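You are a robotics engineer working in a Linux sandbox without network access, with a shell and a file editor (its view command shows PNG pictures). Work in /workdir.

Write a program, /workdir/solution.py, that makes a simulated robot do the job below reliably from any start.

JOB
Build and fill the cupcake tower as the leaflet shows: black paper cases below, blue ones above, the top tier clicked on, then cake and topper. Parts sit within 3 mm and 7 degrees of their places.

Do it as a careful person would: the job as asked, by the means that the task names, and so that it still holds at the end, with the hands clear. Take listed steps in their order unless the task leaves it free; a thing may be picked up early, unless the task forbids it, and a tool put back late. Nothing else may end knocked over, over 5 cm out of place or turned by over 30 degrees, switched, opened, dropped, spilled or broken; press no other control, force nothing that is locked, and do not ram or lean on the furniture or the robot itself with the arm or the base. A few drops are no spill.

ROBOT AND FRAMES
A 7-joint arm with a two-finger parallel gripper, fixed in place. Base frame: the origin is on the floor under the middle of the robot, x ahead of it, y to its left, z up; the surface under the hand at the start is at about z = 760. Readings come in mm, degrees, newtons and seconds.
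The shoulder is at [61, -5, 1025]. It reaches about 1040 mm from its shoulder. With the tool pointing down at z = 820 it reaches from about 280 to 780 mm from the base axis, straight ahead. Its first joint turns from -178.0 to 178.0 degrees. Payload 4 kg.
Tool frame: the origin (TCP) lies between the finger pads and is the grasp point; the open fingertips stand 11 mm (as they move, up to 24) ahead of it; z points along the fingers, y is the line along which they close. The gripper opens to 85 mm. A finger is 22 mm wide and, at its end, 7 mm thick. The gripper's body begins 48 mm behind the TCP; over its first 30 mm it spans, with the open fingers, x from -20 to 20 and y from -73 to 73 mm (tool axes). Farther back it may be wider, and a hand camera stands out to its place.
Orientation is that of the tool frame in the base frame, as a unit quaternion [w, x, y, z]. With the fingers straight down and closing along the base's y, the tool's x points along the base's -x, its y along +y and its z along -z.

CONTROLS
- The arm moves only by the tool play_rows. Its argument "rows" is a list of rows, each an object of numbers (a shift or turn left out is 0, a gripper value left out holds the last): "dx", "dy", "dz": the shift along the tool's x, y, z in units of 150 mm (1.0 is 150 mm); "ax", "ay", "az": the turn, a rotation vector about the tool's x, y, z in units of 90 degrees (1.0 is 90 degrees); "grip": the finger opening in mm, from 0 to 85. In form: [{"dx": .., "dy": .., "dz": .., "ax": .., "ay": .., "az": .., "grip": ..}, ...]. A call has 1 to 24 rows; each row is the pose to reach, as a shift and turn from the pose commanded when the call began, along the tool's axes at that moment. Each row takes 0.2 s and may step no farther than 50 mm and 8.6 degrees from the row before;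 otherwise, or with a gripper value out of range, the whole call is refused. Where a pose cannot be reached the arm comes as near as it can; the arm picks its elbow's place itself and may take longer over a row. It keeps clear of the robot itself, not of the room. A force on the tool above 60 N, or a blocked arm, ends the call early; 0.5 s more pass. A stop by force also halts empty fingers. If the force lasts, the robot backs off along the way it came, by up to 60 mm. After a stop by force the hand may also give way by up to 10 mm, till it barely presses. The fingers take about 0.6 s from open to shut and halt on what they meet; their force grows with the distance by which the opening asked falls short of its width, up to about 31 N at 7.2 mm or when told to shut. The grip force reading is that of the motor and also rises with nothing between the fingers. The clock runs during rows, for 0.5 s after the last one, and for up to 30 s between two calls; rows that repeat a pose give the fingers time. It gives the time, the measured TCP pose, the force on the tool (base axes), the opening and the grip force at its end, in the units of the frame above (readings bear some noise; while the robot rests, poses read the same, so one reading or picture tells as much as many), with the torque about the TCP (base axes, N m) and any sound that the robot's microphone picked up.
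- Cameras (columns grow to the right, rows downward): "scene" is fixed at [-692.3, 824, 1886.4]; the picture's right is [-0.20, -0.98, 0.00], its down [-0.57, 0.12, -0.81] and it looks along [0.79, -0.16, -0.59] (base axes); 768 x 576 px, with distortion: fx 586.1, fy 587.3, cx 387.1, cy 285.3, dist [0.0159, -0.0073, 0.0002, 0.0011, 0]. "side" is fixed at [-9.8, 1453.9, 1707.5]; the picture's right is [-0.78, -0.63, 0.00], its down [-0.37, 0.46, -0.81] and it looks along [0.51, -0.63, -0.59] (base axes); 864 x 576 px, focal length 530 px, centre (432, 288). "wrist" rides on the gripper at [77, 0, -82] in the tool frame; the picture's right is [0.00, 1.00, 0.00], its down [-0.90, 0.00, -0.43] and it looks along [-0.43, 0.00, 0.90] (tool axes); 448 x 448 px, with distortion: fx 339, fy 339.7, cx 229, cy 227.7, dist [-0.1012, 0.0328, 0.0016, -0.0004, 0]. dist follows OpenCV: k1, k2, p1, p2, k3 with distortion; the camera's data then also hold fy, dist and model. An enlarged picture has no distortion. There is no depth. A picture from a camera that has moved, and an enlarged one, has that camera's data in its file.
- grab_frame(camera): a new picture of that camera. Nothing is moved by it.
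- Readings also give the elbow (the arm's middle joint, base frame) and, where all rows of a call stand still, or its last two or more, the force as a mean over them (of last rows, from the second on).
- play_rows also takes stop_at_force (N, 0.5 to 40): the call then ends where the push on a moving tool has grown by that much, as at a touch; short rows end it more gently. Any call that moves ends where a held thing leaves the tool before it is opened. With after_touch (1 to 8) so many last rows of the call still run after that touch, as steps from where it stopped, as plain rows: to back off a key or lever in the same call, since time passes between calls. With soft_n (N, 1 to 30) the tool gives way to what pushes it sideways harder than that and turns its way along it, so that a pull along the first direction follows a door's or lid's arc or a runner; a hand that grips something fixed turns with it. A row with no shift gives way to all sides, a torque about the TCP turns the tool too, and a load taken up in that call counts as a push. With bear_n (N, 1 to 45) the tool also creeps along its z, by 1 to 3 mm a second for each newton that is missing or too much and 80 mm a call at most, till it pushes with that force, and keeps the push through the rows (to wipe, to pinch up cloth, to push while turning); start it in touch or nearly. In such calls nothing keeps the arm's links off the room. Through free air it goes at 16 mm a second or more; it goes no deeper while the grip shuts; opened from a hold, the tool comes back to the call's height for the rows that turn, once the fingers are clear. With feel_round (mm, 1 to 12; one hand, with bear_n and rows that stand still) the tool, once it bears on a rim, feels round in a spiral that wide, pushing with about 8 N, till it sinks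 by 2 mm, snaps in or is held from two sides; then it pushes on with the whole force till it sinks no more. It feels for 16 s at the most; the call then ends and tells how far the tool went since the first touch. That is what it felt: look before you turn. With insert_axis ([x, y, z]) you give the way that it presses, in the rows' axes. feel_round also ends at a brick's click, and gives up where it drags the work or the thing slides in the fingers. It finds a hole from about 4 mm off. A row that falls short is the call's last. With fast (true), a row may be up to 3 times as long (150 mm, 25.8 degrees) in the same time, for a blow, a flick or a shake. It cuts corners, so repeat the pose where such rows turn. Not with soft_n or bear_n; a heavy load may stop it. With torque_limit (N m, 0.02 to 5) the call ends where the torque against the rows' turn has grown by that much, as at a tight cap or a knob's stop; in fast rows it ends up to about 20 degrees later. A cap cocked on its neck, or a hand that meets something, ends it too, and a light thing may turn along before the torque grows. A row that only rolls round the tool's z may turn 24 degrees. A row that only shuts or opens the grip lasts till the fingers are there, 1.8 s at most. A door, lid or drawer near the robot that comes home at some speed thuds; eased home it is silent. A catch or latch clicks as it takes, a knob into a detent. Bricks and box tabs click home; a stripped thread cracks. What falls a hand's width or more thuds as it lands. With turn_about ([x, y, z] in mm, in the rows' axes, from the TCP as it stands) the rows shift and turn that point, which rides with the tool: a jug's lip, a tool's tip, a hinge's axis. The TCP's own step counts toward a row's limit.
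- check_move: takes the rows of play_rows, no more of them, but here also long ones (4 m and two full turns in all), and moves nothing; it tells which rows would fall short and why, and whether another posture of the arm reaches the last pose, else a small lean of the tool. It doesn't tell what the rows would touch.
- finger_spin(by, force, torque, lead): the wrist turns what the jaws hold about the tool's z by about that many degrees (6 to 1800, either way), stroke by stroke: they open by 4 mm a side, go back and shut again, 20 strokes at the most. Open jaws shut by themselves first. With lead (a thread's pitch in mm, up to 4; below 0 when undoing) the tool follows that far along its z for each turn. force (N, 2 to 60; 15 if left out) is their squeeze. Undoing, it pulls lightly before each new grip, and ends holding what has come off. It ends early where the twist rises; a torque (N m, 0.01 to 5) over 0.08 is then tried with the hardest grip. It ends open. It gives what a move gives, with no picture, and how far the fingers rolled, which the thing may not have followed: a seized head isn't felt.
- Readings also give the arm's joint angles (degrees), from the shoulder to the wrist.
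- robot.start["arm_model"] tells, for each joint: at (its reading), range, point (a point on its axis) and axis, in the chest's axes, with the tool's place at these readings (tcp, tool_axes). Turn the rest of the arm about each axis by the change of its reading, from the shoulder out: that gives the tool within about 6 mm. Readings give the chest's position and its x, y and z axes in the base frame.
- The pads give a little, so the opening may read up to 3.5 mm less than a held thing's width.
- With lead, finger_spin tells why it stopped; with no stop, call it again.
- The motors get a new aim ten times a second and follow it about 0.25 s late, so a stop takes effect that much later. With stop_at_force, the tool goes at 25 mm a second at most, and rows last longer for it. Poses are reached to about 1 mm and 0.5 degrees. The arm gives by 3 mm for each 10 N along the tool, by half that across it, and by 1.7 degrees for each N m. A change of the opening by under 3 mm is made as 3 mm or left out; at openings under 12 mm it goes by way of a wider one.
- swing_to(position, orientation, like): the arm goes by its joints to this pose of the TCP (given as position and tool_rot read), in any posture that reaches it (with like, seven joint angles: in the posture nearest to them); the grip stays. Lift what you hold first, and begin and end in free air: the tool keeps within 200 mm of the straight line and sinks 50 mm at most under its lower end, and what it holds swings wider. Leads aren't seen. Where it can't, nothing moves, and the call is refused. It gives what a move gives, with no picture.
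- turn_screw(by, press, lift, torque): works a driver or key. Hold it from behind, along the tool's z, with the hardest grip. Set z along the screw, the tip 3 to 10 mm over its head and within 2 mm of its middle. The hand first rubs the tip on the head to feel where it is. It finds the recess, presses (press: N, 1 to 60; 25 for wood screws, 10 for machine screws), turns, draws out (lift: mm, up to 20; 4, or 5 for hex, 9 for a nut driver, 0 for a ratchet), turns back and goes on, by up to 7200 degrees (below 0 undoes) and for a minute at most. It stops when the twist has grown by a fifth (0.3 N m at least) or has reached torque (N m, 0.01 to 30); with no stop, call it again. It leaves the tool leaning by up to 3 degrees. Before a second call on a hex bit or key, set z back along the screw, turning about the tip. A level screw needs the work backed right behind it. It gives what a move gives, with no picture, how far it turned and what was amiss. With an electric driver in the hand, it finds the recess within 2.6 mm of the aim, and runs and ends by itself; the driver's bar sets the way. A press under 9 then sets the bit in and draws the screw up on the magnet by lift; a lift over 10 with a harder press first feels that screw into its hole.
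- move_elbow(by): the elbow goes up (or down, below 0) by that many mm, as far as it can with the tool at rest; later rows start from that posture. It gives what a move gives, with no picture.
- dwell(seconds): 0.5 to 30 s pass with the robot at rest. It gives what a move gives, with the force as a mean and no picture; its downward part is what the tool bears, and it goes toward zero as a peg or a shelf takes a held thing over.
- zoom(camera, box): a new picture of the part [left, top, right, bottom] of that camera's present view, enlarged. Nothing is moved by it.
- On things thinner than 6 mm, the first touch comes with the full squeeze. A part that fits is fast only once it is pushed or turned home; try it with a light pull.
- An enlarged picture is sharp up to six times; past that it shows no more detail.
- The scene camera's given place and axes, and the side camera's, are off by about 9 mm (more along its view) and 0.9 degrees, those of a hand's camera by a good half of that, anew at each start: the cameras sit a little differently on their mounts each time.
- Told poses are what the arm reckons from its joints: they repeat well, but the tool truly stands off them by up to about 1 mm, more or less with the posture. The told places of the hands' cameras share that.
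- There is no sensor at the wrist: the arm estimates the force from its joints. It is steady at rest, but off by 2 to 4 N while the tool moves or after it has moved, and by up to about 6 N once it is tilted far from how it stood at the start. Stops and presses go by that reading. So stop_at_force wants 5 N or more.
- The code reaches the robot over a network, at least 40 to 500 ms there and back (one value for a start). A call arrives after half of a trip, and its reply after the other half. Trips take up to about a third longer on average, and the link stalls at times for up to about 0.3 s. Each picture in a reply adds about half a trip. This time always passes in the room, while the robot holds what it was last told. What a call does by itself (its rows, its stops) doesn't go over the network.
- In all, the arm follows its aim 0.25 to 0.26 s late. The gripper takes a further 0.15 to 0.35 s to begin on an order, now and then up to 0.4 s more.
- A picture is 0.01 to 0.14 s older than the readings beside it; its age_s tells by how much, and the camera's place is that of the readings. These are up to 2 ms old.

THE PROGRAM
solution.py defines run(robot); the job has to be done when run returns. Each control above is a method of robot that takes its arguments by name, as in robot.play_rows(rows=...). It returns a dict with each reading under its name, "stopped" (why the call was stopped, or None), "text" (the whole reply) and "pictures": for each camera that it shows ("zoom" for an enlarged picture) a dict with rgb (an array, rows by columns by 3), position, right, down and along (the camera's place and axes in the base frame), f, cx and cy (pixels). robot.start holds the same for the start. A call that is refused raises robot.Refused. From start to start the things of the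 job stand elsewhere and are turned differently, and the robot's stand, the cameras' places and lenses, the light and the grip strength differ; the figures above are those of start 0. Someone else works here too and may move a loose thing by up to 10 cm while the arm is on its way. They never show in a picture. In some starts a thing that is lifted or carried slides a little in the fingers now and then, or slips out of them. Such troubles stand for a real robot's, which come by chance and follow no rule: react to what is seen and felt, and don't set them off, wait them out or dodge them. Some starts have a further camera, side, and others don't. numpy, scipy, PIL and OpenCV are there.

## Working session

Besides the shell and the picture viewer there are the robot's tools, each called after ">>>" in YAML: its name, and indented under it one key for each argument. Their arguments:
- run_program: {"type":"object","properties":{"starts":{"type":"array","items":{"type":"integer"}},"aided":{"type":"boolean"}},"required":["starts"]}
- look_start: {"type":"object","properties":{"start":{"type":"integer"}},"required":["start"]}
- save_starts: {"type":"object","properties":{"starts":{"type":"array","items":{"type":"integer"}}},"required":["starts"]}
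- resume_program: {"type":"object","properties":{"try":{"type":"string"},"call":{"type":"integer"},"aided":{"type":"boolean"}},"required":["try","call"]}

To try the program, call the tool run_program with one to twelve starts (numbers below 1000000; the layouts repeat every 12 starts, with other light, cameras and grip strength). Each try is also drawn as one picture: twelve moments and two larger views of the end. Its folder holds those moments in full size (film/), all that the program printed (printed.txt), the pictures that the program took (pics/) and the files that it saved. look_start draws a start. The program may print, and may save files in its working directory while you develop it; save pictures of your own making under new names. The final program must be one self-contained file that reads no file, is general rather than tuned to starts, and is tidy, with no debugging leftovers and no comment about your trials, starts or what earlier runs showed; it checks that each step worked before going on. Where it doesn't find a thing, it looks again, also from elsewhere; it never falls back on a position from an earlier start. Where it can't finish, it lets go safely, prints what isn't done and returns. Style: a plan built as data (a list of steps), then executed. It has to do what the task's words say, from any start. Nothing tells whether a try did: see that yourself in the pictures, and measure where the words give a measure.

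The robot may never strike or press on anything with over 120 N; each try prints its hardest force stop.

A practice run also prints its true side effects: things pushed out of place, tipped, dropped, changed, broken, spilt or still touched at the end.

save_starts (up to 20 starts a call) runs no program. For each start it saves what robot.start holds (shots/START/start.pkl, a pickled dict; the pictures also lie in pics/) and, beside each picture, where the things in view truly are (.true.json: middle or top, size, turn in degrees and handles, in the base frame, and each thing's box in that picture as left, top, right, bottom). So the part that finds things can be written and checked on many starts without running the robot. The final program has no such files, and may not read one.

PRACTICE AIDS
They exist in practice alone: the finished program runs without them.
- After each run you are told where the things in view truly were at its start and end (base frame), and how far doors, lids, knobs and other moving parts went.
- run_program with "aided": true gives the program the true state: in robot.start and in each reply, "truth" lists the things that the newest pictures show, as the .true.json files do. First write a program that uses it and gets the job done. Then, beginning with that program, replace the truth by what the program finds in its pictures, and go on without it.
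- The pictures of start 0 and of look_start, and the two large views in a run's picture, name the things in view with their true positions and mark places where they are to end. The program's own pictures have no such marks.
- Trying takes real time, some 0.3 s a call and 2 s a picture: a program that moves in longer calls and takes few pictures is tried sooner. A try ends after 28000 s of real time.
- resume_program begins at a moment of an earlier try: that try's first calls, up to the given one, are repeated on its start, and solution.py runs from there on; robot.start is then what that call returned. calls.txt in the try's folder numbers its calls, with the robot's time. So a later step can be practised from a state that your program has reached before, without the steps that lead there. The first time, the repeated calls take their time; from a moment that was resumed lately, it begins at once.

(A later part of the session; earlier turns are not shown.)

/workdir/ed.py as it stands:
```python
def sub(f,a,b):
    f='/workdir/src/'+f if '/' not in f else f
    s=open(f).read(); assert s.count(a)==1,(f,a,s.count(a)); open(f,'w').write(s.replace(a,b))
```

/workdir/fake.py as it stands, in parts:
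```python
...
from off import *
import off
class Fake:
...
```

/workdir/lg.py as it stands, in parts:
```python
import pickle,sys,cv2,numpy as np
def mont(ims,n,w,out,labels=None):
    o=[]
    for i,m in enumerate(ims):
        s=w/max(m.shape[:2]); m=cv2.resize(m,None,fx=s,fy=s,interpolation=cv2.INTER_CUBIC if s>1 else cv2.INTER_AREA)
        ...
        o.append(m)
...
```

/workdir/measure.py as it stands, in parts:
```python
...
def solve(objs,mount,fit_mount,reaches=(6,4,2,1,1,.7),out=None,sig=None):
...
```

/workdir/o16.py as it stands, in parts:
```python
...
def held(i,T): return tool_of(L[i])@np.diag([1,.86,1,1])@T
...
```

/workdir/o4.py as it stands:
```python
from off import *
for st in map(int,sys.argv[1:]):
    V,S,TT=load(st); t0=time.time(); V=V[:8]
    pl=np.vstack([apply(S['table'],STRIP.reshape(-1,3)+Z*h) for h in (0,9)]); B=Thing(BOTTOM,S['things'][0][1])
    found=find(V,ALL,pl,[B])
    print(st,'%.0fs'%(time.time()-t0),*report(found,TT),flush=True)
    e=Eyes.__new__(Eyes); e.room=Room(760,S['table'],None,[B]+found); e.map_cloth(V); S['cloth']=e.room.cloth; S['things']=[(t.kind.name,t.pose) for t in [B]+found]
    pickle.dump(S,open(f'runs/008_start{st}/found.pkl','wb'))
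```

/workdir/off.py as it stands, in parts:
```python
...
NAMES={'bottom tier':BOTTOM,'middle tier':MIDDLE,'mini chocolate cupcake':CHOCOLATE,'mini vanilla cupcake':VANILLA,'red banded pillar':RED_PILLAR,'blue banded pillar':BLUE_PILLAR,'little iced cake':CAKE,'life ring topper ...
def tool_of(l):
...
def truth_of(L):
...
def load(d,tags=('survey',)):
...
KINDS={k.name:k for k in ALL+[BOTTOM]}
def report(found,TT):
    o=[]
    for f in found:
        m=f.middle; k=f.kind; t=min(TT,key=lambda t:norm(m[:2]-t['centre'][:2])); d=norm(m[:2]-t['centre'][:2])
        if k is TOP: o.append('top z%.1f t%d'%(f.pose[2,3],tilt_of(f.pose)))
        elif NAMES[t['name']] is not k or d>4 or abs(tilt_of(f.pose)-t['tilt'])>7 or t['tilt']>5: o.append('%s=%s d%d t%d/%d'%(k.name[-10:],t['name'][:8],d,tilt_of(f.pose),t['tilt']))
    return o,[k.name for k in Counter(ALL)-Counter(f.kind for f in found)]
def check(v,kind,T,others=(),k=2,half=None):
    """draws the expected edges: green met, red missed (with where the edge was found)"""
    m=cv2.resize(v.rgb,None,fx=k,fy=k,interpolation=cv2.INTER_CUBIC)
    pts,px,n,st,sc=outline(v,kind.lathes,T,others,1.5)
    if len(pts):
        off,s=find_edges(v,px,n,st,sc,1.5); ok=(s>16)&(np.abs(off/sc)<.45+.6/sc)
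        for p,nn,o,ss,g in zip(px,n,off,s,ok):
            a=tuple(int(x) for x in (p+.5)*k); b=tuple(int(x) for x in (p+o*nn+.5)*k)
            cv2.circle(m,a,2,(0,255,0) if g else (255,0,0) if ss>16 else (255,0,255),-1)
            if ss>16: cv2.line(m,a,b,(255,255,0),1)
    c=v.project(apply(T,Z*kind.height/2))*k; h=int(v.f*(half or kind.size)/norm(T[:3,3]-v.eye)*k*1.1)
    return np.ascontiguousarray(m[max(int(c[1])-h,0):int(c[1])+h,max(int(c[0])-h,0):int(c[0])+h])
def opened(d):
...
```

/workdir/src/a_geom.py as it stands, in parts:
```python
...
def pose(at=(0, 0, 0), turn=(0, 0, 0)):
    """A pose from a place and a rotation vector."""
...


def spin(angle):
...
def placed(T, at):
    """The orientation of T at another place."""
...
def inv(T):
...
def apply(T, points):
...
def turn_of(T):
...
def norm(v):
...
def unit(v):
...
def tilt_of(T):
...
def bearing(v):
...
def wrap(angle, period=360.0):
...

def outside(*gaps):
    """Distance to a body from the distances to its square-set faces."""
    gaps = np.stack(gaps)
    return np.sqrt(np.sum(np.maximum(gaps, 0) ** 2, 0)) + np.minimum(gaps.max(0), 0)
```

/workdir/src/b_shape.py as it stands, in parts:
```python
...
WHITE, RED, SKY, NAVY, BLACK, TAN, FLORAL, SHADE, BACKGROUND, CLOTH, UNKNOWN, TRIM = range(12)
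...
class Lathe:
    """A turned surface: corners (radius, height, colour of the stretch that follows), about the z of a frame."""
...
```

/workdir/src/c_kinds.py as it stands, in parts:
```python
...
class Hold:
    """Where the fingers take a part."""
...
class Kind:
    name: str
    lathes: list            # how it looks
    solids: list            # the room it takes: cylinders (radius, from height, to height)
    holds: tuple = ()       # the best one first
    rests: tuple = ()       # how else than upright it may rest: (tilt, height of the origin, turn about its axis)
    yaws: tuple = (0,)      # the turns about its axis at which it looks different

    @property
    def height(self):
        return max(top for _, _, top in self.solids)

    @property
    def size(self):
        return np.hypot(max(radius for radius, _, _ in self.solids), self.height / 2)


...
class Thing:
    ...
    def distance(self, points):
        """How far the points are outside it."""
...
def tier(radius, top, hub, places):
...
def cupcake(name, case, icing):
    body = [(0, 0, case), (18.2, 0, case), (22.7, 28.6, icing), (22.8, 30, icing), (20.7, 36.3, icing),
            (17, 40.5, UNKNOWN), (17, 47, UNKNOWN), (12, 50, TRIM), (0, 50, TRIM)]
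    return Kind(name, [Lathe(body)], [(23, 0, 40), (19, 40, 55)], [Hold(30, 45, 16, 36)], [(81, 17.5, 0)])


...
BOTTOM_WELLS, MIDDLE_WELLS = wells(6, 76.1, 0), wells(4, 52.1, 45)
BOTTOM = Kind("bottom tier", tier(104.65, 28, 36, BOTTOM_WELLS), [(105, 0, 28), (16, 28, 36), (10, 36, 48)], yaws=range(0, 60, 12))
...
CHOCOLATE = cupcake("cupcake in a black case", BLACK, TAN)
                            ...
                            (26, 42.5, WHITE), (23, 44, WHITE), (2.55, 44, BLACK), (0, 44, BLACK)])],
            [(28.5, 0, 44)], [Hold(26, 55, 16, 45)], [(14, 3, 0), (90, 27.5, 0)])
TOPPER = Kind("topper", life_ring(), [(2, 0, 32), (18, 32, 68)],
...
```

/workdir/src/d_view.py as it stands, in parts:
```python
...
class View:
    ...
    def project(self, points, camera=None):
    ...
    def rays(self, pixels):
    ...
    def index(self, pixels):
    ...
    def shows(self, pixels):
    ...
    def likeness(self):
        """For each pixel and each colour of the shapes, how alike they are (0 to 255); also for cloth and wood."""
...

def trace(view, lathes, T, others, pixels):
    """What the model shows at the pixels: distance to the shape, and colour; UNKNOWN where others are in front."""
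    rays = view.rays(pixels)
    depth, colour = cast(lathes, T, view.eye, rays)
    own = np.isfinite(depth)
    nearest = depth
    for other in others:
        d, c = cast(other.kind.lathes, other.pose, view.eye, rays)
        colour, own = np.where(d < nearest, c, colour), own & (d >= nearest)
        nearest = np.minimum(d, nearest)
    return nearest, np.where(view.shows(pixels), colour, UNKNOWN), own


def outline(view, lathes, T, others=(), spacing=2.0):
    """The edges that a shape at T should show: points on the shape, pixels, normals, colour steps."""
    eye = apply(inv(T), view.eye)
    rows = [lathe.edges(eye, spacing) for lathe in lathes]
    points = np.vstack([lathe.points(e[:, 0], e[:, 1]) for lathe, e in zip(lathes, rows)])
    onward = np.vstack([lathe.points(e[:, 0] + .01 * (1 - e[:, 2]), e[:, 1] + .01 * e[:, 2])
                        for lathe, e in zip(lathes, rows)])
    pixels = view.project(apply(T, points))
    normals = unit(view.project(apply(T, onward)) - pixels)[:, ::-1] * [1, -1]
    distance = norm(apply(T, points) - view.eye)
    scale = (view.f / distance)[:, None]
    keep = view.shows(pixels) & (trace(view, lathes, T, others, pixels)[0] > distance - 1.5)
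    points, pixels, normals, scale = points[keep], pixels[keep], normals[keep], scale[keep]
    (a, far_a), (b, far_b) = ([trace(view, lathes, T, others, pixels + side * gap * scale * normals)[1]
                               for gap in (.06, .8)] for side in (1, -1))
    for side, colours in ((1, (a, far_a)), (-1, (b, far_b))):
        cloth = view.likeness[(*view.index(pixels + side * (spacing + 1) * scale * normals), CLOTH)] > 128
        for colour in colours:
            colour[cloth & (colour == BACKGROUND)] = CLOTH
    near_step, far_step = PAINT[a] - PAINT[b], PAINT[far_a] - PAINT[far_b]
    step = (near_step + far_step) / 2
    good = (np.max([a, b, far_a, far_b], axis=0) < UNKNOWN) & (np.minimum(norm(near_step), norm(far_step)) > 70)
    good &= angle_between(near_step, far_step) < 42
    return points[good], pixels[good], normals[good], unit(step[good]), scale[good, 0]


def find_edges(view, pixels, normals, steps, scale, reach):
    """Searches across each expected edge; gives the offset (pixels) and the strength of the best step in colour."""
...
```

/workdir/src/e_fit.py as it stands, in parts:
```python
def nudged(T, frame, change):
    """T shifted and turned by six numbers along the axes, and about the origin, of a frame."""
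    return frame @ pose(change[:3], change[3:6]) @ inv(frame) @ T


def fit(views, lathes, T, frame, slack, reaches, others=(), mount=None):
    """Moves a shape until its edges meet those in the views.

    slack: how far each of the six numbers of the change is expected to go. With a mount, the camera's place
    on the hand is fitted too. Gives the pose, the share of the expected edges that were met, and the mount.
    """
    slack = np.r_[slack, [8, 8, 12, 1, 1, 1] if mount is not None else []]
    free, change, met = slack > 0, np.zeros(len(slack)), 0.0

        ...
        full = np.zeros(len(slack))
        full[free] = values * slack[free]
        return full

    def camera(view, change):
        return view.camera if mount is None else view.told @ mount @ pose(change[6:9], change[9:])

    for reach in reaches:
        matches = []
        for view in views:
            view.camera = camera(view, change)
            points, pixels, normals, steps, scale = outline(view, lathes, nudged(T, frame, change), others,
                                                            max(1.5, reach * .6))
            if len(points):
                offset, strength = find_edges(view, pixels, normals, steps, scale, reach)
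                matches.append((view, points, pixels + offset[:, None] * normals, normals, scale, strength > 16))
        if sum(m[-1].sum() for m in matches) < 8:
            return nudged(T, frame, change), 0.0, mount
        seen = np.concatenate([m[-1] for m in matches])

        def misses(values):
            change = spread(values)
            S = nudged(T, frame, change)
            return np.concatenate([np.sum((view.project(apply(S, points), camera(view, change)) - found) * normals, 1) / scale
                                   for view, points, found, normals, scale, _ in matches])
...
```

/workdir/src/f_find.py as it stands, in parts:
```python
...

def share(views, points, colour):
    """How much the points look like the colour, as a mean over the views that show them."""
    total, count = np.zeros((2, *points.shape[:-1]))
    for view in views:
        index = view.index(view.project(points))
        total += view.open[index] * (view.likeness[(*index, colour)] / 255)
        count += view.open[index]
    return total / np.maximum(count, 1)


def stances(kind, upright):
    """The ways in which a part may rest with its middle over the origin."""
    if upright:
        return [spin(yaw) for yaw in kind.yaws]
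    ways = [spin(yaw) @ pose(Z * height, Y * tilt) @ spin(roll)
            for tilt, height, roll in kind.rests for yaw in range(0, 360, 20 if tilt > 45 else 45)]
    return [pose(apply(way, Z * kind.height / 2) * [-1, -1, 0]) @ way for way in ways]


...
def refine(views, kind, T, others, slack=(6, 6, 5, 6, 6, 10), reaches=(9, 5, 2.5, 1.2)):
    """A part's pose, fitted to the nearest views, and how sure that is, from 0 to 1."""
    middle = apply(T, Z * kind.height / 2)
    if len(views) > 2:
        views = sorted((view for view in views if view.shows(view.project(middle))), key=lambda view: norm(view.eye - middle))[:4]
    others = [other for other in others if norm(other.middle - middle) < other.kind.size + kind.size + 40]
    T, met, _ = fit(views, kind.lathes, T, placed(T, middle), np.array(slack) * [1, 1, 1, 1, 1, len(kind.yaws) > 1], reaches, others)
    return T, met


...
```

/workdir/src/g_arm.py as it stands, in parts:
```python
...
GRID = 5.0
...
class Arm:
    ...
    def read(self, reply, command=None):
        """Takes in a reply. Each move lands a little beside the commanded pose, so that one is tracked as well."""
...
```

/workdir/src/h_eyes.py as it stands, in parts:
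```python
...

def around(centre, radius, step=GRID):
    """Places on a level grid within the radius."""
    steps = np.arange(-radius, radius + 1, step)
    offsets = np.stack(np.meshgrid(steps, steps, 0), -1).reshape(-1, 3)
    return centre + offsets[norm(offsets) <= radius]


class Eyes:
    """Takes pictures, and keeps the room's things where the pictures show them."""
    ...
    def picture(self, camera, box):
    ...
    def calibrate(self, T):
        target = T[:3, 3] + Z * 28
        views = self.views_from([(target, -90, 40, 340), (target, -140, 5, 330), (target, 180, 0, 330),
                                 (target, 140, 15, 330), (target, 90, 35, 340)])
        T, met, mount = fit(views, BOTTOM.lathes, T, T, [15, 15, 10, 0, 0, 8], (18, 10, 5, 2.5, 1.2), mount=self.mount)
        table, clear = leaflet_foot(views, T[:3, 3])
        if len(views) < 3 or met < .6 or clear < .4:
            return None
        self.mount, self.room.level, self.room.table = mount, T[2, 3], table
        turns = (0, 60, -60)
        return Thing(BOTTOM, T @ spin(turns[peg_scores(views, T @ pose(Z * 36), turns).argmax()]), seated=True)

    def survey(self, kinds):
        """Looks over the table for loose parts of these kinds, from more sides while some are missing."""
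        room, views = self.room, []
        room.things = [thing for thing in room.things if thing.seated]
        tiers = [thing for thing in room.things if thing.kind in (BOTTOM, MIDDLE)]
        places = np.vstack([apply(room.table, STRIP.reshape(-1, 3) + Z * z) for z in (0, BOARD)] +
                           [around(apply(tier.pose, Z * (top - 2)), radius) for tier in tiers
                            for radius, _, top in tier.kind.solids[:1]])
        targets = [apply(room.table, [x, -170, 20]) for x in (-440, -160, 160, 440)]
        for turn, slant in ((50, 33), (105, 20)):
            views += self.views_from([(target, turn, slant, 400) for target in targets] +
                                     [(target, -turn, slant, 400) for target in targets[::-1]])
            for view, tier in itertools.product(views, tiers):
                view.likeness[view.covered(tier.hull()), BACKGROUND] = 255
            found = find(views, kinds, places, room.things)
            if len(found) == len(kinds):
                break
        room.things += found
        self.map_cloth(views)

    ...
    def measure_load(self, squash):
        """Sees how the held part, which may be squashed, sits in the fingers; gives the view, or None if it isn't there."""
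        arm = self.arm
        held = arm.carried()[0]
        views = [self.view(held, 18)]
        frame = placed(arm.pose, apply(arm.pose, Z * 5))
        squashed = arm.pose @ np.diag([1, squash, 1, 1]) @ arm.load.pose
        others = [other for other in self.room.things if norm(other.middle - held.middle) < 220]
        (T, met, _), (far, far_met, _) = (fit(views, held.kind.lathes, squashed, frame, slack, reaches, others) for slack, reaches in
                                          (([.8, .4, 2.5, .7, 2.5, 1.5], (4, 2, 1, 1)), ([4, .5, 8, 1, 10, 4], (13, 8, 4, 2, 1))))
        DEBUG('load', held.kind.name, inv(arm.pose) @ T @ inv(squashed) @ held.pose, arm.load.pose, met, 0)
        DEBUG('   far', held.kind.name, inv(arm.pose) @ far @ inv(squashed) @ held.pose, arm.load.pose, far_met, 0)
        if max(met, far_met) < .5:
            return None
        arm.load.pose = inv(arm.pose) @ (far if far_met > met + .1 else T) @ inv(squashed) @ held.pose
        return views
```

```bash
cd /workdir && python3 - <<'E'
from ed import sub
sub('c_kinds.py','''    yaws: tuple = (0,)      # the turns about its axis at which it looks different
''','''    yaws: tuple = (0,)      # the turns about its axis at which its outline differs
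    beads: np.ndarray = None    # red spots on top, which show how it is turned
''')
sub('c_kinds.py','''    body = [(0, 0, case), (18.2, 0, case), (22.7, 28.6, icing), (22.8, 30, icing), (20.7, 36.3, icing),
            (17, 40.5, UNKNOWN), (17, 47, UNKNOWN), (12, 50, TRIM), (0, 50, TRIM)]
    return Kind(name, [Lathe(body)], [(23, 0, 40), (19, 40, 55)], [Hold(30, 45, 16, 36)], [(81, 17.5, 0)])
''','''    paper = [(0, .5, case), (17.95, .5, case), (22.35, 28.4, icing), (0, 28.4, icing)]
    swirl = [(20, -3, icing), (22.5, 2.3, icing), (21.2, 5.2, icing), (16.7, 10.5, UNKNOWN), (17, 17, UNKNOWN),
             (12, 20, TRIM), (0, 20, TRIM)]
    rope = np.array([(-3.3, 3.5, 51.1), (1.1, 11.1, 50.5), (6.4, -2.3, 48.3), (13.2, -8.9, 44.6)])
    return Kind(name, [Lathe(paper), Lathe(swirl, pose((-.75, 0, 30), (5, -.8, 0)))], [(23, 0, 40), (19, 40, 55)],
                [Hold(30, 45, 16, 40.7)], [(81, 17.5, 0)], beads=rope)
''')
sub('c_kinds.py','Hold(26, 55, 16, 45)','Hold(26, 55, 16, 49.5)')
sub('e_fit.py','''    keep = view.shows(pixels) & (trace(view, lathes, T, others, pixels)[0] > distance - 1.5)
''','''    keep = view.shows(pixels) & (trace(view, lathes, T, others, pixels)[0] > distance - 1.5)
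    for other in others:
        keep &= other.distance(apply(T, points)) > -2
''')
sub('e_fit.py','''def nudged(''','''def match_edges(view, kind, T, others, reach):
    """Points of the shape, the pixels at which they are found, the normals, pixels per mm, and which were found."""
    points, pixels, normals, steps, scale = outline(view, kind.lathes, T, others, max(1.5, reach * .6))
    offset, strength = find_edges(view, pixels, normals, steps, scale, reach) if len(points) else (scale, scale)
    return points, pixels + offset[:, None] * normals, normals, scale, strength > 16


def match_beads(view, kind, T):
    """The same for the beads; each counts as several edge points along both axes of the picture."""
    eye = apply(inv(T), view.eye)
    beads = kind.beads[view.shows(view.project(apply(T, kind.beads))) & (unit(eye - kind.beads)[:, 2] > .55)]
    pixels, scale = view.project(apply(T, beads)), view.f / norm(eye - beads)
    disc = around(np.zeros(3), 3.9, .3)[:, :2] * scale[:, None, None]
    for _ in range(5):
        red = view.likeness[(*view.index(pixels[:, None] + disc), RED)] / 255
        pixels = pixels + np.sum(disc * red[..., None], axis=1) / (red.sum(axis=1)[:, None] + 1)
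    rows = np.repeat(np.arange(len(beads)), 8)
    return beads[rows], pixels[rows], np.eye(2)[np.arange(len(rows)) % 2], scale[rows], red.mean(axis=1)[rows] > .1


def bead_turn(views, kind, T, reach):
    """The turn about its axis with which a shape's beads show best, the shape being up to so far from T."""
    yaws, shifts = np.arange(0, 360, 5), around(np.zeros(3), min(reach, 6), 1.2)
    points = np.array([apply(T @ spin(yaw), kind.beads + shifts[:, None]) for yaw in yaws])
    scores = np.max(share(views, points, RED).mean(axis=2) - .02 * norm(shifts), axis=1)
    scores = gaussian_filter1d(scores, 1, mode="wrap")
    return yaws[scores.argmax()] * (scores.max() > scores[0] + .1)


def nudged(''')
sub('e_fit.py','def fit(views, lathes, T,','def fit(views, kind, T,')
sub('e_fit.py','''        matches = []
        for view in views:
            view.camera = camera(view, change)
            points, pixels, normals, steps, scale = outline(view, lathes, nudged(T, frame, change), others,
                                                            max(1.5, reach * .6))
            if len(points):
                offset, strength = find_edges(view, pixels, normals, steps, scale, reach)
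                matches.append((view, points, pixels + offset[:, None] * normals, normals, scale, strength > 16))
''','''        matches = []
        if kind.beads is not None and 1 < reach < 6:
            T = T @ spin(bead_turn(views, kind, nudged(T, frame, change), reach))
        for view in views:
            view.camera = camera(view, change)
            matches.append((view, *match_edges(view, kind, nudged(T, frame, change), others, reach)))
            if kind.beads is not None and reach < 6:
                matches.append((view, *match_beads(view, kind, nudged(T, frame, change))))
''')
sub('f_find.py','''    T, met, _ = fit(views, kind.lathes, T, placed(T, middle), np.array(slack) * [1, 1, 1, 1, 1, len(kind.yaws) > 1], reaches, others)
    return T, met
''','''    shows_turn = len(kind.yaws) > 1 or kind.beads is not None
    return fit(views, kind, T, placed(T, middle), np.array(slack) * [1, 1, 1, 1, 1, shows_turn], reaches, others)[:2]
''')
sub('h_eyes.py','fit(views, BOTTOM.lathes,','fit(views, BOTTOM,')
sub('h_eyes.py','fit(views, held.kind.lathes,','fit(views, held.kind,')
sub('h_eyes.py','''def around(centre, radius, step=GRID):
    """Places on a level grid within the radius."""
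    steps = np.arange(-radius, radius + 1, step)
    offsets = np.stack(np.meshgrid(steps, steps, 0), -1).reshape(-1, 3)
    return centre + offsets[norm(offsets) <= radius]


''','')
sub('a_geom.py','''def outside(''','''def around(centre, radius, step):
    """Places on a level grid within the radius."""
    steps = np.arange(-(radius // step), radius // step + 1) * step
    offsets = np.stack(np.meshgrid(steps, steps, 0), -1).reshape(-1, 3)
    return centre + offsets[norm(offsets) <= radius]


def outside(''')
sub('h_eyes.py','Z * (top - 2)), radius)','Z * (top - 2)), radius, GRID)')
s=open('src/f_find.py').read(); i=s.index('def share('); j=s.index('def stances(')
blk=s[i:j]; open('src/f_find.py','w').write(s[:i]+s[j:])
open('src/d_view.py','a').write(blk)
E
cat > o25.py <<'E'
from off import *
np.set_printoptions(suppress=True,linewidth=200,precision=2)
L,S,V=opened('022'); D=pickle.load(open('cup.pkl','rb')); q,PT,S['mount']=pickle.load(open('cup2.pkl','rb'))
kind=CHOCOLATE; R=[[] for _ in range(4)]
for (name,_,I,_,_),T in zip(D,PT):
    for i in I:
        v=V(i); b,px,n,sc,seen=match_beads(v,kind,T)
        for k in range(0,len(b),8):
            if seen[k]: R[np.argmin(norm(kind.beads-b[k]))].append((apply(inv(T),v.eye),inv(T)[:3,:3]@v.rays(px[k])))
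for k,r in enumerate(R):
    A=[np.eye(3)-np.outer(d,d) for e,d in r]; p=np.linalg.solve(sum(A),sum(a@e for a,(e,d) in zip(A,r)))
    m=np.array([norm(a@(p-e)) for a,(e,d) in zip(A,r)]); print(p,len(r),np.median(m).round(2),m.max().round(2))
E
python3 o25.py
```

```text
Traceback (most recent call last):
  File "<stdin>", line 17, in <module>
  File "/workdir/ed.py", line 3, in sub
    s=open(f).read(); assert s.count(a)==1,(f,a,s.count(a)); open(f,'w').write(s.replace(a,b))
                             ^^^^^^^^^^^^^
AssertionError: ('/workdir/src/e_fit.py', '    keep = view.shows(pixels) & (trace(view, lathes, T, others, pixels)[0] > distance - 1.5)\n', 0)
Traceback (most recent call last):
  File "/workdir/o25.py", line 7, in <module>
    v=V(i); b,px,n,sc,seen=match_beads(v,kind,T)
                           ^^^^^^^^^^^
NameError: name 'match_beads' is not defined
```

```bash
cd /workdir && grep -n "^def \|^class " src/d_view.py src/e_fit.py && python3 - <<'E'
from ed import sub
sub('d_view.py','''    keep = view.shows(pixels) & (trace(view, lathes, T, others, pixels)[0] > distance - 1.5)
''','''    keep = view.shows(pixels) & (trace(view, lathes, T, others, pixels)[0] > distance - 1.5)
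    for other in others:
        keep &= other.distance(apply(T, points)) > -2
''')
sub('e_fit.py','''def nudged(''','''def match_edges(view, kind, T, others, reach):
    """Points of the shape, the pixels at which they are found, the normals, pixels per mm, and which were found."""
    points, pixels, normals, steps, scale = outline(view, kind.lathes, T, others, max(1.5, reach * .6))
    offset, strength = find_edges(view, pixels, normals, steps, scale, reach) if len(points) else (scale, scale)
    return points, pixels + offset[:, None] * normals, normals, scale, strength > 16


def match_beads(view, kind, T):
    """The same for the beads; each counts as several edge points along both axes of the picture."""
    eye = apply(inv(T), view.eye)
    beads = kind.beads[view.shows(view.project(apply(T, kind.beads))) & (unit(eye - kind.beads)[:, 2] > .55)]
    pixels, scale = view.project(apply(T, beads)), view.f / norm(eye - beads)
    disc = around(np.zeros(3), 3.9, .3)[:, :2] * scale[:, None, None]
    for _ in range(5):
        red = view.likeness[(*view.index(pixels[:, None] + disc), RED)] / 255
        pixels = pixels + np.sum(disc * red[..., None], axis=1) / (red.sum(axis=1)[:, None] + 1)
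    rows = np.repeat(np.arange(len(beads)), 8)
    return beads[rows], pixels[rows], np.eye(2)[np.arange(len(rows)) % 2], scale[rows], red.mean(axis=1)[rows] > .1


def bead_turn(views, kind, T, reach):
    """The turn about its axis with which a shape's beads show best, the shape being up to so far from T."""
    yaws, shifts = np.arange(0, 360, 5), around(np.zeros(3), min(reach, 6), 1.2)
    points = np.array([apply(T @ spin(yaw), kind.beads + shifts[:, None]) for yaw in yaws])
    scores = np.max(share(views, points, RED).mean(axis=2) - .02 * norm(shifts), axis=1)
    scores = gaussian_filter1d(scores, 1, mode="wrap")
    return yaws[scores.argmax()] * (scores.max() > scores[0] + .1)


def nudged(''')
sub('e_fit.py','def fit(views, lathes, T,','def fit(views, kind, T,')
sub('e_fit.py','''        matches = []
        for view in views:
            view.camera = camera(view, change)
            points, pixels, normals, steps, scale = outline(view, lathes, nudged(T, frame, change), others,
                                                            max(1.5, reach * .6))
            if len(points):
                offset, strength = find_edges(view, pixels, normals, steps, scale, reach)
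                matches.append((view, points, pixels + offset[:, None] * normals, normals, scale, strength > 16))
''','''        matches = []
        if kind.beads is not None and 1 < reach < 6:
            T = T @ spin(bead_turn(views, kind, nudged(T, frame, change), reach))
        for view in views:
            view.camera = camera(view, change)
            matches.append((view, *match_edges(view, kind, nudged(T, frame, change), others, reach)))
            if kind.beads is not None and reach < 6:
                matches.append((view, *match_beads(view, kind, nudged(T, frame, change))))
''')
sub('f_find.py','''    T, met, _ = fit(views, kind.lathes, T, placed(T, middle), np.array(slack) * [1, 1, 1, 1, 1, len(kind.yaws) > 1], reaches, others)
    return T, met
''','''    shows_turn = len(kind.yaws) > 1 or kind.beads is not None
    return fit(views, kind, T, placed(T, middle), np.array(slack) * [1, 1, 1, 1, 1, shows_turn], reaches, others)[:2]
''')
sub('h_eyes.py','fit(views, BOTTOM.lathes,','fit(views, BOTTOM,')
sub('h_eyes.py','fit(views, held.kind.lathes,','fit(views, held.kind,')
sub('h_eyes.py','''def around(centre, radius, step=GRID):
    """Places on a level grid within the radius."""
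    steps = np.arange(-radius, radius + 1, step)
    offsets = np.stack(np.meshgrid(steps, steps, 0), -1).reshape(-1, 3)
    return centre + offsets[norm(offsets) <= radius]


''','')
sub('a_geom.py','''def outside(''','''def around(centre, radius, step):
    """Places on a level grid within the radius."""
    steps = np.arange(-(radius // step), radius // step + 1) * step
    offsets = np.stack(np.meshgrid(steps, steps, 0), -1).reshape(-1, 3)
    return centre + offsets[norm(offsets) <= radius]


def outside(''')
sub('h_eyes.py','Z * (top - 2)), radius)','Z * (top - 2)), radius, GRID)')
s=open('src/f_find.py').read(); i=s.index('def share('); j=s.index('def stances(')
blk=s[i:j]; open('src/f_find.py','w').write(s[:i]+s[j:])
sub('d_view.py','def trace(',blk+'def trace(')
E
python3 o25.py
```

```text
src/d_view.py:3:class View:
src/d_view.py:82:def trace(view, lathes, T, others, pixels):
src/d_view.py:95:def outline(view, lathes, T, others=(), spacing=2.0):
src/d_view.py:121:def find_edges(view, pixels, normals, steps, scale, reach):
src/e_fit.py:1:def nudged(T, frame, change):
src/e_fit.py:6:def fit(views, lathes, T, frame, slack, reaches, others=(), mount=None):
[-3.27  3.65 50.05] 32 0.3 0.67
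[ 0.98 11.64 49.97] 32 0.19 0.65
[ 6.47 -2.12 47.53] 32 0.32 0.76
[13.33 -8.69 43.36] 32 0.44 3.83
```

```bash
cd /workdir && python3 - <<'E'
from ed import sub
sub('c_kinds.py','[(-3.3, 3.5, 51.1), (1.1, 11.1, 50.5), (6.4, -2.3, 48.3), (13.2, -8.9, 44.6)]','[(-3.3, 3.65, 50.05), (1, 11.65, 50), (6.5, -2.1, 47.5), (13.3, -8.7, 43.5)]')
sub('/workdir/off.py','''    c=v.project(apply(T,Z*kind.height/2))*k''','''    if kind.beads is not None:
        b,f,_,_,ok=match_beads(v,kind,T)
        for p,q in zip(v.project(apply(T,b))[::8],f[::8]): cv2.circle(m,tuple(int(x) for x in (p+.5)*k),5,(0,255,0),1); cv2.circle(m,tuple(int(x) for x in (q+.5)*k),2,(0,255,255),-1)
    c=v.project(apply(T,Z*kind.height/2))*k''')
E
cat > o26.py <<'E'
from off import *
np.set_printoptions(suppress=True,linewidth=200,precision=1)
L,S,V=opened('013'); S['mount']=pose([-5.76,1.38,11.54],[.01,.25,-.28])
sn=pickle.load(open('runs/013_start24/snaps.pkl','rb'))
print([(i,l['tag']) for i,l in enumerate(L) if 14<i<56])
def sh(T): return f'{T[:3,3]} y{bearing(T[:3,0]):.1f} t{tilt_of(T):.1f}'
ims=[]
for step,h in zip(range(2,7),(21,27,33,39,45)):
    th=[Thing(KINDS[n],T,s) for n,T,s in sn[step]['things']]; tier=th[0]
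    tl=tool_of(L[h]); t=min([t for t in th if t.kind is CHOCOLATE],key=lambda t:norm(t.middle-apply(tl,Z*75)))
    tr=min(truth_of(L[h:h+1]),key=lambda x:norm(t.middle-x['centre'])); oth=[o for o in th if o is not t]
    T=placed(np.eye(4),[*t.pose[:2,3],768.9]); T,met=refine([V(h)],CHOCOLATE,T,oth,(4,4,.7,1,1,5),(6,3,1.5,1))
    print('hover',sh(T),'%.2f'%met,tr['centre'],tr['yaw']); ims.append(check(V(h),CHOCOLATE,T,oth))
    seat=apply(tier.pose,BOTTOM_WELLS[step-2]+Z*23)
    I=[i for i in range(h+1,h+8) if L[i]['tag']=='after'][:2] if step<6 else [49,50]
    T2,met=refine([V(i) for i in I],CHOCOLATE,pose(seat),oth,(3,3,3,4,4,4),(5,2.5,1.2,1))
    tr=min(truth_of(L[I[1]:I[1]+1]),key=lambda x:norm(seat-x['centre']))
    print('   after',I,sh(T2),T2[:3,3]-seat,'%.2f'%met,tr['centre'],tr['yaw'],tr['tilt']); ims+=[check(V(i),CHOCOLATE,T2,oth) for i in I]
    i=h+1; tl2=tool_of(L[i]); held=inv(tl@pose(Z*75))@T; held=pose(-Y*apply(held,Z*30)[1])@held
    sq=tl2@np.diag([1,(L[i]['state']['opening']+1)/45,1,1])@held
    for slack,reaches in (([.8, .4, 2.5, .7, 2.5, 1.5], (4, 2, 1, 1)), ([4, .5, 8, 1, 10, 4], (13, 8, 4, 2, 1))):
        F,met,_=fit([V(i)],CHOCOLATE,sq,placed(tl2,apply(tl2,Z*5)),slack,reaches,oth); H=inv(tl2)@F@inv(sq)@tl2@held
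        print('   load',H[:3,3]-held[:3,3],turn_of(H@inv(held)),'%.2f'%met,'pitch %.0f'%(180-tilt_of(held)))
    ims.append(check(V(i),CHOCOLATE,F,oth))
mont(ims,4,330,'v/a.png')
E
python3 o26.py
```

```text
[(15, 'hover'), (16, 'load'), (17, 'load'), (18, 'base'), (19, 'after'), (20, 'after'), (21, 'hover'), (22, 'load'), (23, 'base'), (24, 'load'), (25, 'after'), (26, 'after'), (27, 'hover'), (28, 'load'), (29, 'base'), (30, 'load'), (31, 'after'), (32, 'after'), (33, 'hover'), (34, 'load'), (35, 'base'), (36, 'load'), (37, 'after'), (38, 'after'), (39, 'hover'), (40, 'load'), (41, 'base'), (42, 'load'), (43, 'after'), (44, 'after'), (45, 'hover'), (46, 'load'), (47, 'base'), (48, 'load'), (49, 'after'), (50, 'after'), (51, 'after'), (52, 'after'), (53, 'hover'), (54, 'recover'), (55, 'recover')]
hover [297.1 603.4 769.1] y36.3 t0.4 1.00 [297.0, 603.0, 793.0] 36.0
   after [25, 26] [480.5 421.  783.4] y41.0 t0.4 [-0.  -0.5  0.1] 0.82 [480.0, 421.0, 807.0] 40.0 0
   load [1.2 0.3 0.6] [ 0.2  0.7 -0.5] 0.97 pitch 0
   load [1.3 0.3 0.4] [ 0.1  0.6 -1. ] 0.93 pitch 0
hover [119.2 660.8 769.1] y-17.8 t0.2 0.90 [119.0, 661.0, 793.0] -17.0
   after [31, 32] [497.2 495.6 783.1] y-59.6 t0.7 [ 1.   0.2 -0.7] 0.90 [497.0, 496.0, 807.0] -59.0 0
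   load [ 0.8 -0.5  2.4] [ 0.   0.3 -0.3] 0.89 pitch 0
   load [ 0.8 -0.5  2.3] [-0.   0.2 -0.7] 0.90 pitch 0
hover [165.3 595.6 768.9] y-33.7 t0.1 0.83 [166.0, 596.0, 793.0] -34.0
   after [37, 38] [441.  546.6 783.6] y-60.1 t0.7 [0.7 0.1 0.1] 0.94 [442.0, 547.0, 807.0] -61.0 0
   load [-0.5  0.5  0.4] [-0.4 -0.6  0.5] 0.91 pitch 0
   load [-0.7  0.5  0.9] [-0.4 -0.3  1.3] 0.96 pitch 0
hover [ 26.  704.2 769.2] y45.5 t0.7 0.79 [26.0, 704.0, 793.0] 47.0
   after [43, 44] [367.  523.4 783.9] y34.8 t1.5 [-0.8 -0.2  0.8] 0.82 [368.0, 524.0, 807.0] 34.0 0
   load [2.1 0.1 4.3] [-0.1  1.4  0.1] 0.91 pitch 10
   load [3.5 0.1 0.6] [-0.1  0.1  0.1] 0.99 pitch 10
hover [271.9 704.2 769. ] y-42.6 t0.2 0.90 [272.0, 705.0, 793.0] -42.0
   after [49, 50] [350.3 449.7 783.5] y20.8 t0.4 [-1.4 -0.2 -0.2] 0.81 [351.0, 450.0, 807.0] 21.0 0
   load [ 1.7 -0.   3.5] [ 0.4  1.3 -0.7] 0.83 pitch 10
   load [ 2.1 -0.   2.7] [ 0.4  1.1 -1.2] 0.84 pitch 10
```

View /workdir/v/a.png

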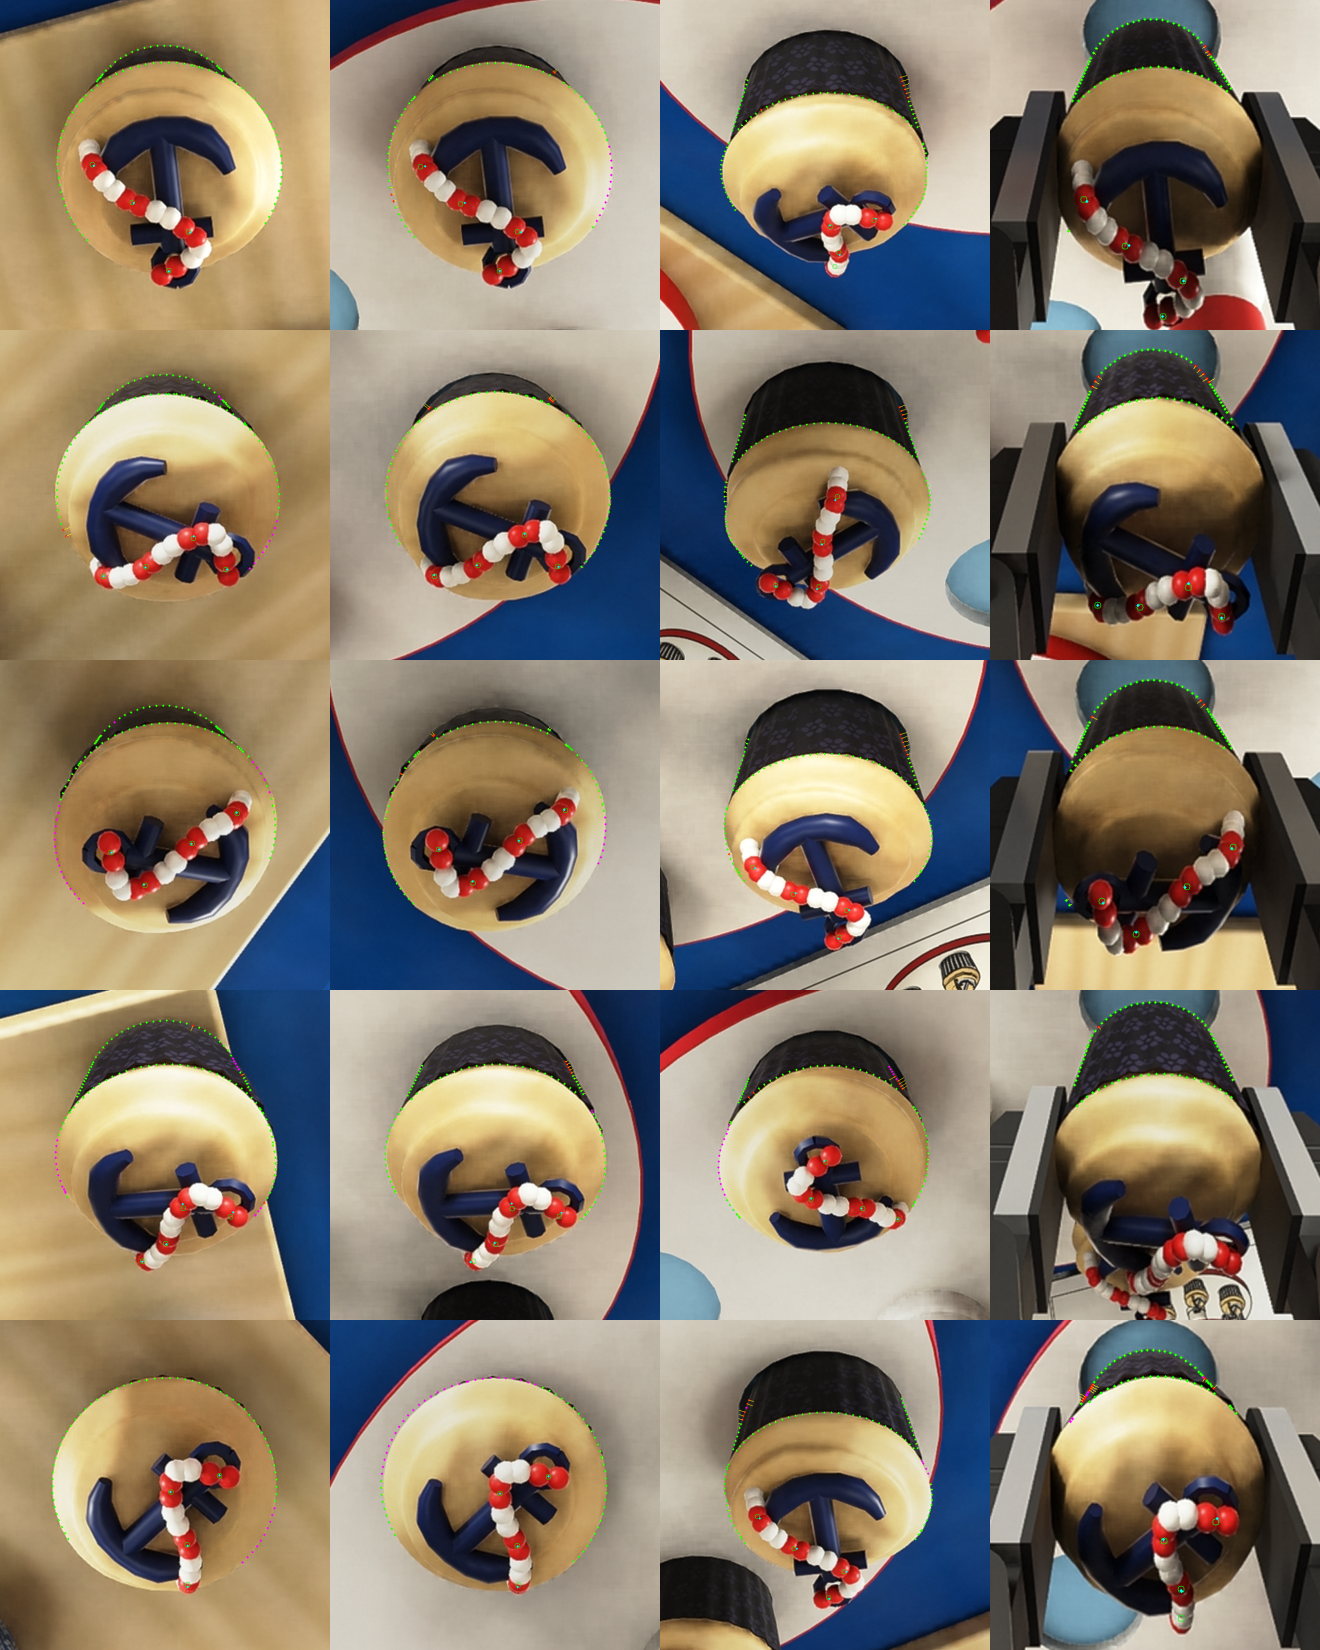

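```bash
cd /workdir && python3 - <<'E'
from ed import sub
sub('e_fit.py','''    beads = kind.beads[view.shows(view.project(apply(T, kind.beads))) & (unit(eye - kind.beads)[:, 2] > .55)]
''','''    whole = view.shows(view.project(apply(T, around(kind.beads[:, None], 3, 3)))).all(axis=1)
    beads = kind.beads[whole & (unit(eye - kind.beads)[:, 2] > .55)]
''')
sub('/workdir/off.py',"""        elif NAMES[t['name']] is not k or d>4""","""        elif k.beads is not None and t['tilt']<5 and abs(wrap(bearing(f.pose[:3,0])-t['yaw'],180))>8: o.append('yaw%d'%wrap(bearing(f.pose[:3,0])-t['yaw'],180))
        elif NAMES[t['name']] is not k or d>4""")
E
export OMP_NUM_THREADS=1 OPENBLAS_NUM_THREADS=1; (python3 o4.py 24 25 26 27 28 29 > /tmp/a.txt 2>&1 &  python3 o4.py 30 31 32 33 34 35 > /tmp/b.txt 2>&1; wait); cat /tmp/a.txt /tmp/b.txt
```

```text
24 34s ['top z770.1 t0'] []
25 27s ['top z770.3 t0'] []
26 29s ['top z769.6 t1', ' blue case=mini van d4 t78/81'] []
27 34s ['cake=little i d0 t13/13', 'top z770.1 t1', 'black case=mini cho d3 t79/81'] []
28 29s ['top z770.7 t2', ' blue case=mini van d2 t80/81'] []
29 41s ['top z768.1 t22'] []
30 26s ['top z770.4 t0'] []
31 26s ['top z768.4 t25'] []
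32 32s ['top z769.9 t1', 'ded pillar=blue ban d0 t89/90'] []
33 27s ['top z770.0 t0', ' blue case=mini van d4 t80/81'] []
34 24s ['top z769.5 t1', ' blue case=mini van d4 t80/81'] []
35 30s ['top z770.3 t1', 'ded pillar=red band d0 t89/90'] []
```

```bash
cd /workdir && export OMP_NUM_THREADS=1 OPENBLAS_NUM_THREADS=1; python3 fake.py 24 25 26 27 28 29 30 31 32 33 34 35 > /tmp/a.txt 2>&1 &
cd /workdir; export OMP_NUM_THREADS=1 OPENBLAS_NUM_THREADS=1; sed 's/^import off/WELL.turns=1/' fake.py > fake1.py; python3 fake1.py 24 25 26 27 28 29 30 31 32 33 34 35 > /tmp/b.txt 2>&1; wait; cat /tmp/a.txt; echo; cat /tmp/b.txt
```

```text
24 241 1752 9s 0 0 0 0 9 9 17 0 0 0 0 9 18 0 0 0
25 233 1604 9s 0 0 0 0 0 10 10 0 0 0 0 9 17 10 10 26
26 285 2081 12s 0 0 0 0 0 0 0 0 0 0 9 10 [park t78>81]90 [park t81>0]54 0 9 0 0
27 279 2121 13s 0 0 0 0 10 26 [park t79>81]89 [t81]26 0 0 0 0 10 10 0 [t13]10 0
28 249 1804 10s 0 0 0 0 0 0 10 0 0 0 10 9 [t80]34 9 0 10
29 252 1894 10s 0 0 0 0 0 9 10 0 0 0 0 0 9 [t22]17 0 0
30 241 1708 9s 0 0 0 0 10 10 26 0 0 0 0 10 17 0 0 0
31 258 2015 8s 0 0 0 0 0 0 0 0 0 0 0 0 0 [t25]17 0 0
32 265 1919 15s 0 0 0 0 0 9 17 0 [park t89>0]77 9 0 0 10 9 10 0 10
33 251 1861 9s 0 0 0 0 0 0 9 0 0 0 0 10 [t80]34 10 0 0
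34 267 1980 13s 0 0 0 0 0 0 10 0 0 0 0 9 [park t80>81]78 [t81]26 10 0 10
35 263 1913 8s [park t89>0]45 0 0 0 0 0 0 18 0 0 0 0 0 10 9 0 26

24 240 1770 8s 0 0 0 0 10 9 17 0 0 0 0 10 18 0 0 0
25 240 1667 10s 0 0 0 0 0 10 10 0 0 0 0 17 26 10 10 26
26 284 2062 11s 0 0 0 0 0 0 0 0 0 0 9 9 [park t78>81]90 [park t81>0]54 0 9 0 0
27 272 2007 14s 0 0 0 0 9 17 [park t79>81]89 [t81]26 0 0 0 0 9 9 0 [t13]10 0
28 255 1779 10s 0 0 0 0 0 0 10 0 0 0 10 9 [park t80>0]34 0 9 0 10
29 257 1989 9s 0 0 0 0 0 0 10 0 0 0 0 0 9 [t22]17 0 0
30 244 1760 10s 0 0 0 0 0 9 26 0 0 0 0 26 18 0 0 0
31 251 1890 10s 0 0 0 0 0 0 0 0 0 0 0 0 0 [t25]17 0 0
32 262 1908 12s 0 0 0 0 0 10 17 0 [park t89>0]77 9 0 0 10 18 9 0 10
33 251 1888 9s 0 0 0 0 0 0 9 0 0 0 0 10 [t80]34 10 0 0
34 274 1947 14s 0 0 0 0 0 0 10 0 0 0 0 9 [park t80>81]78 [park t81>0]35 0 10 0 10
35 263 1931 8s [park t89>0]45 0 0 0 0 0 0 18 0 0 0 0 0 9 9 0 26
```

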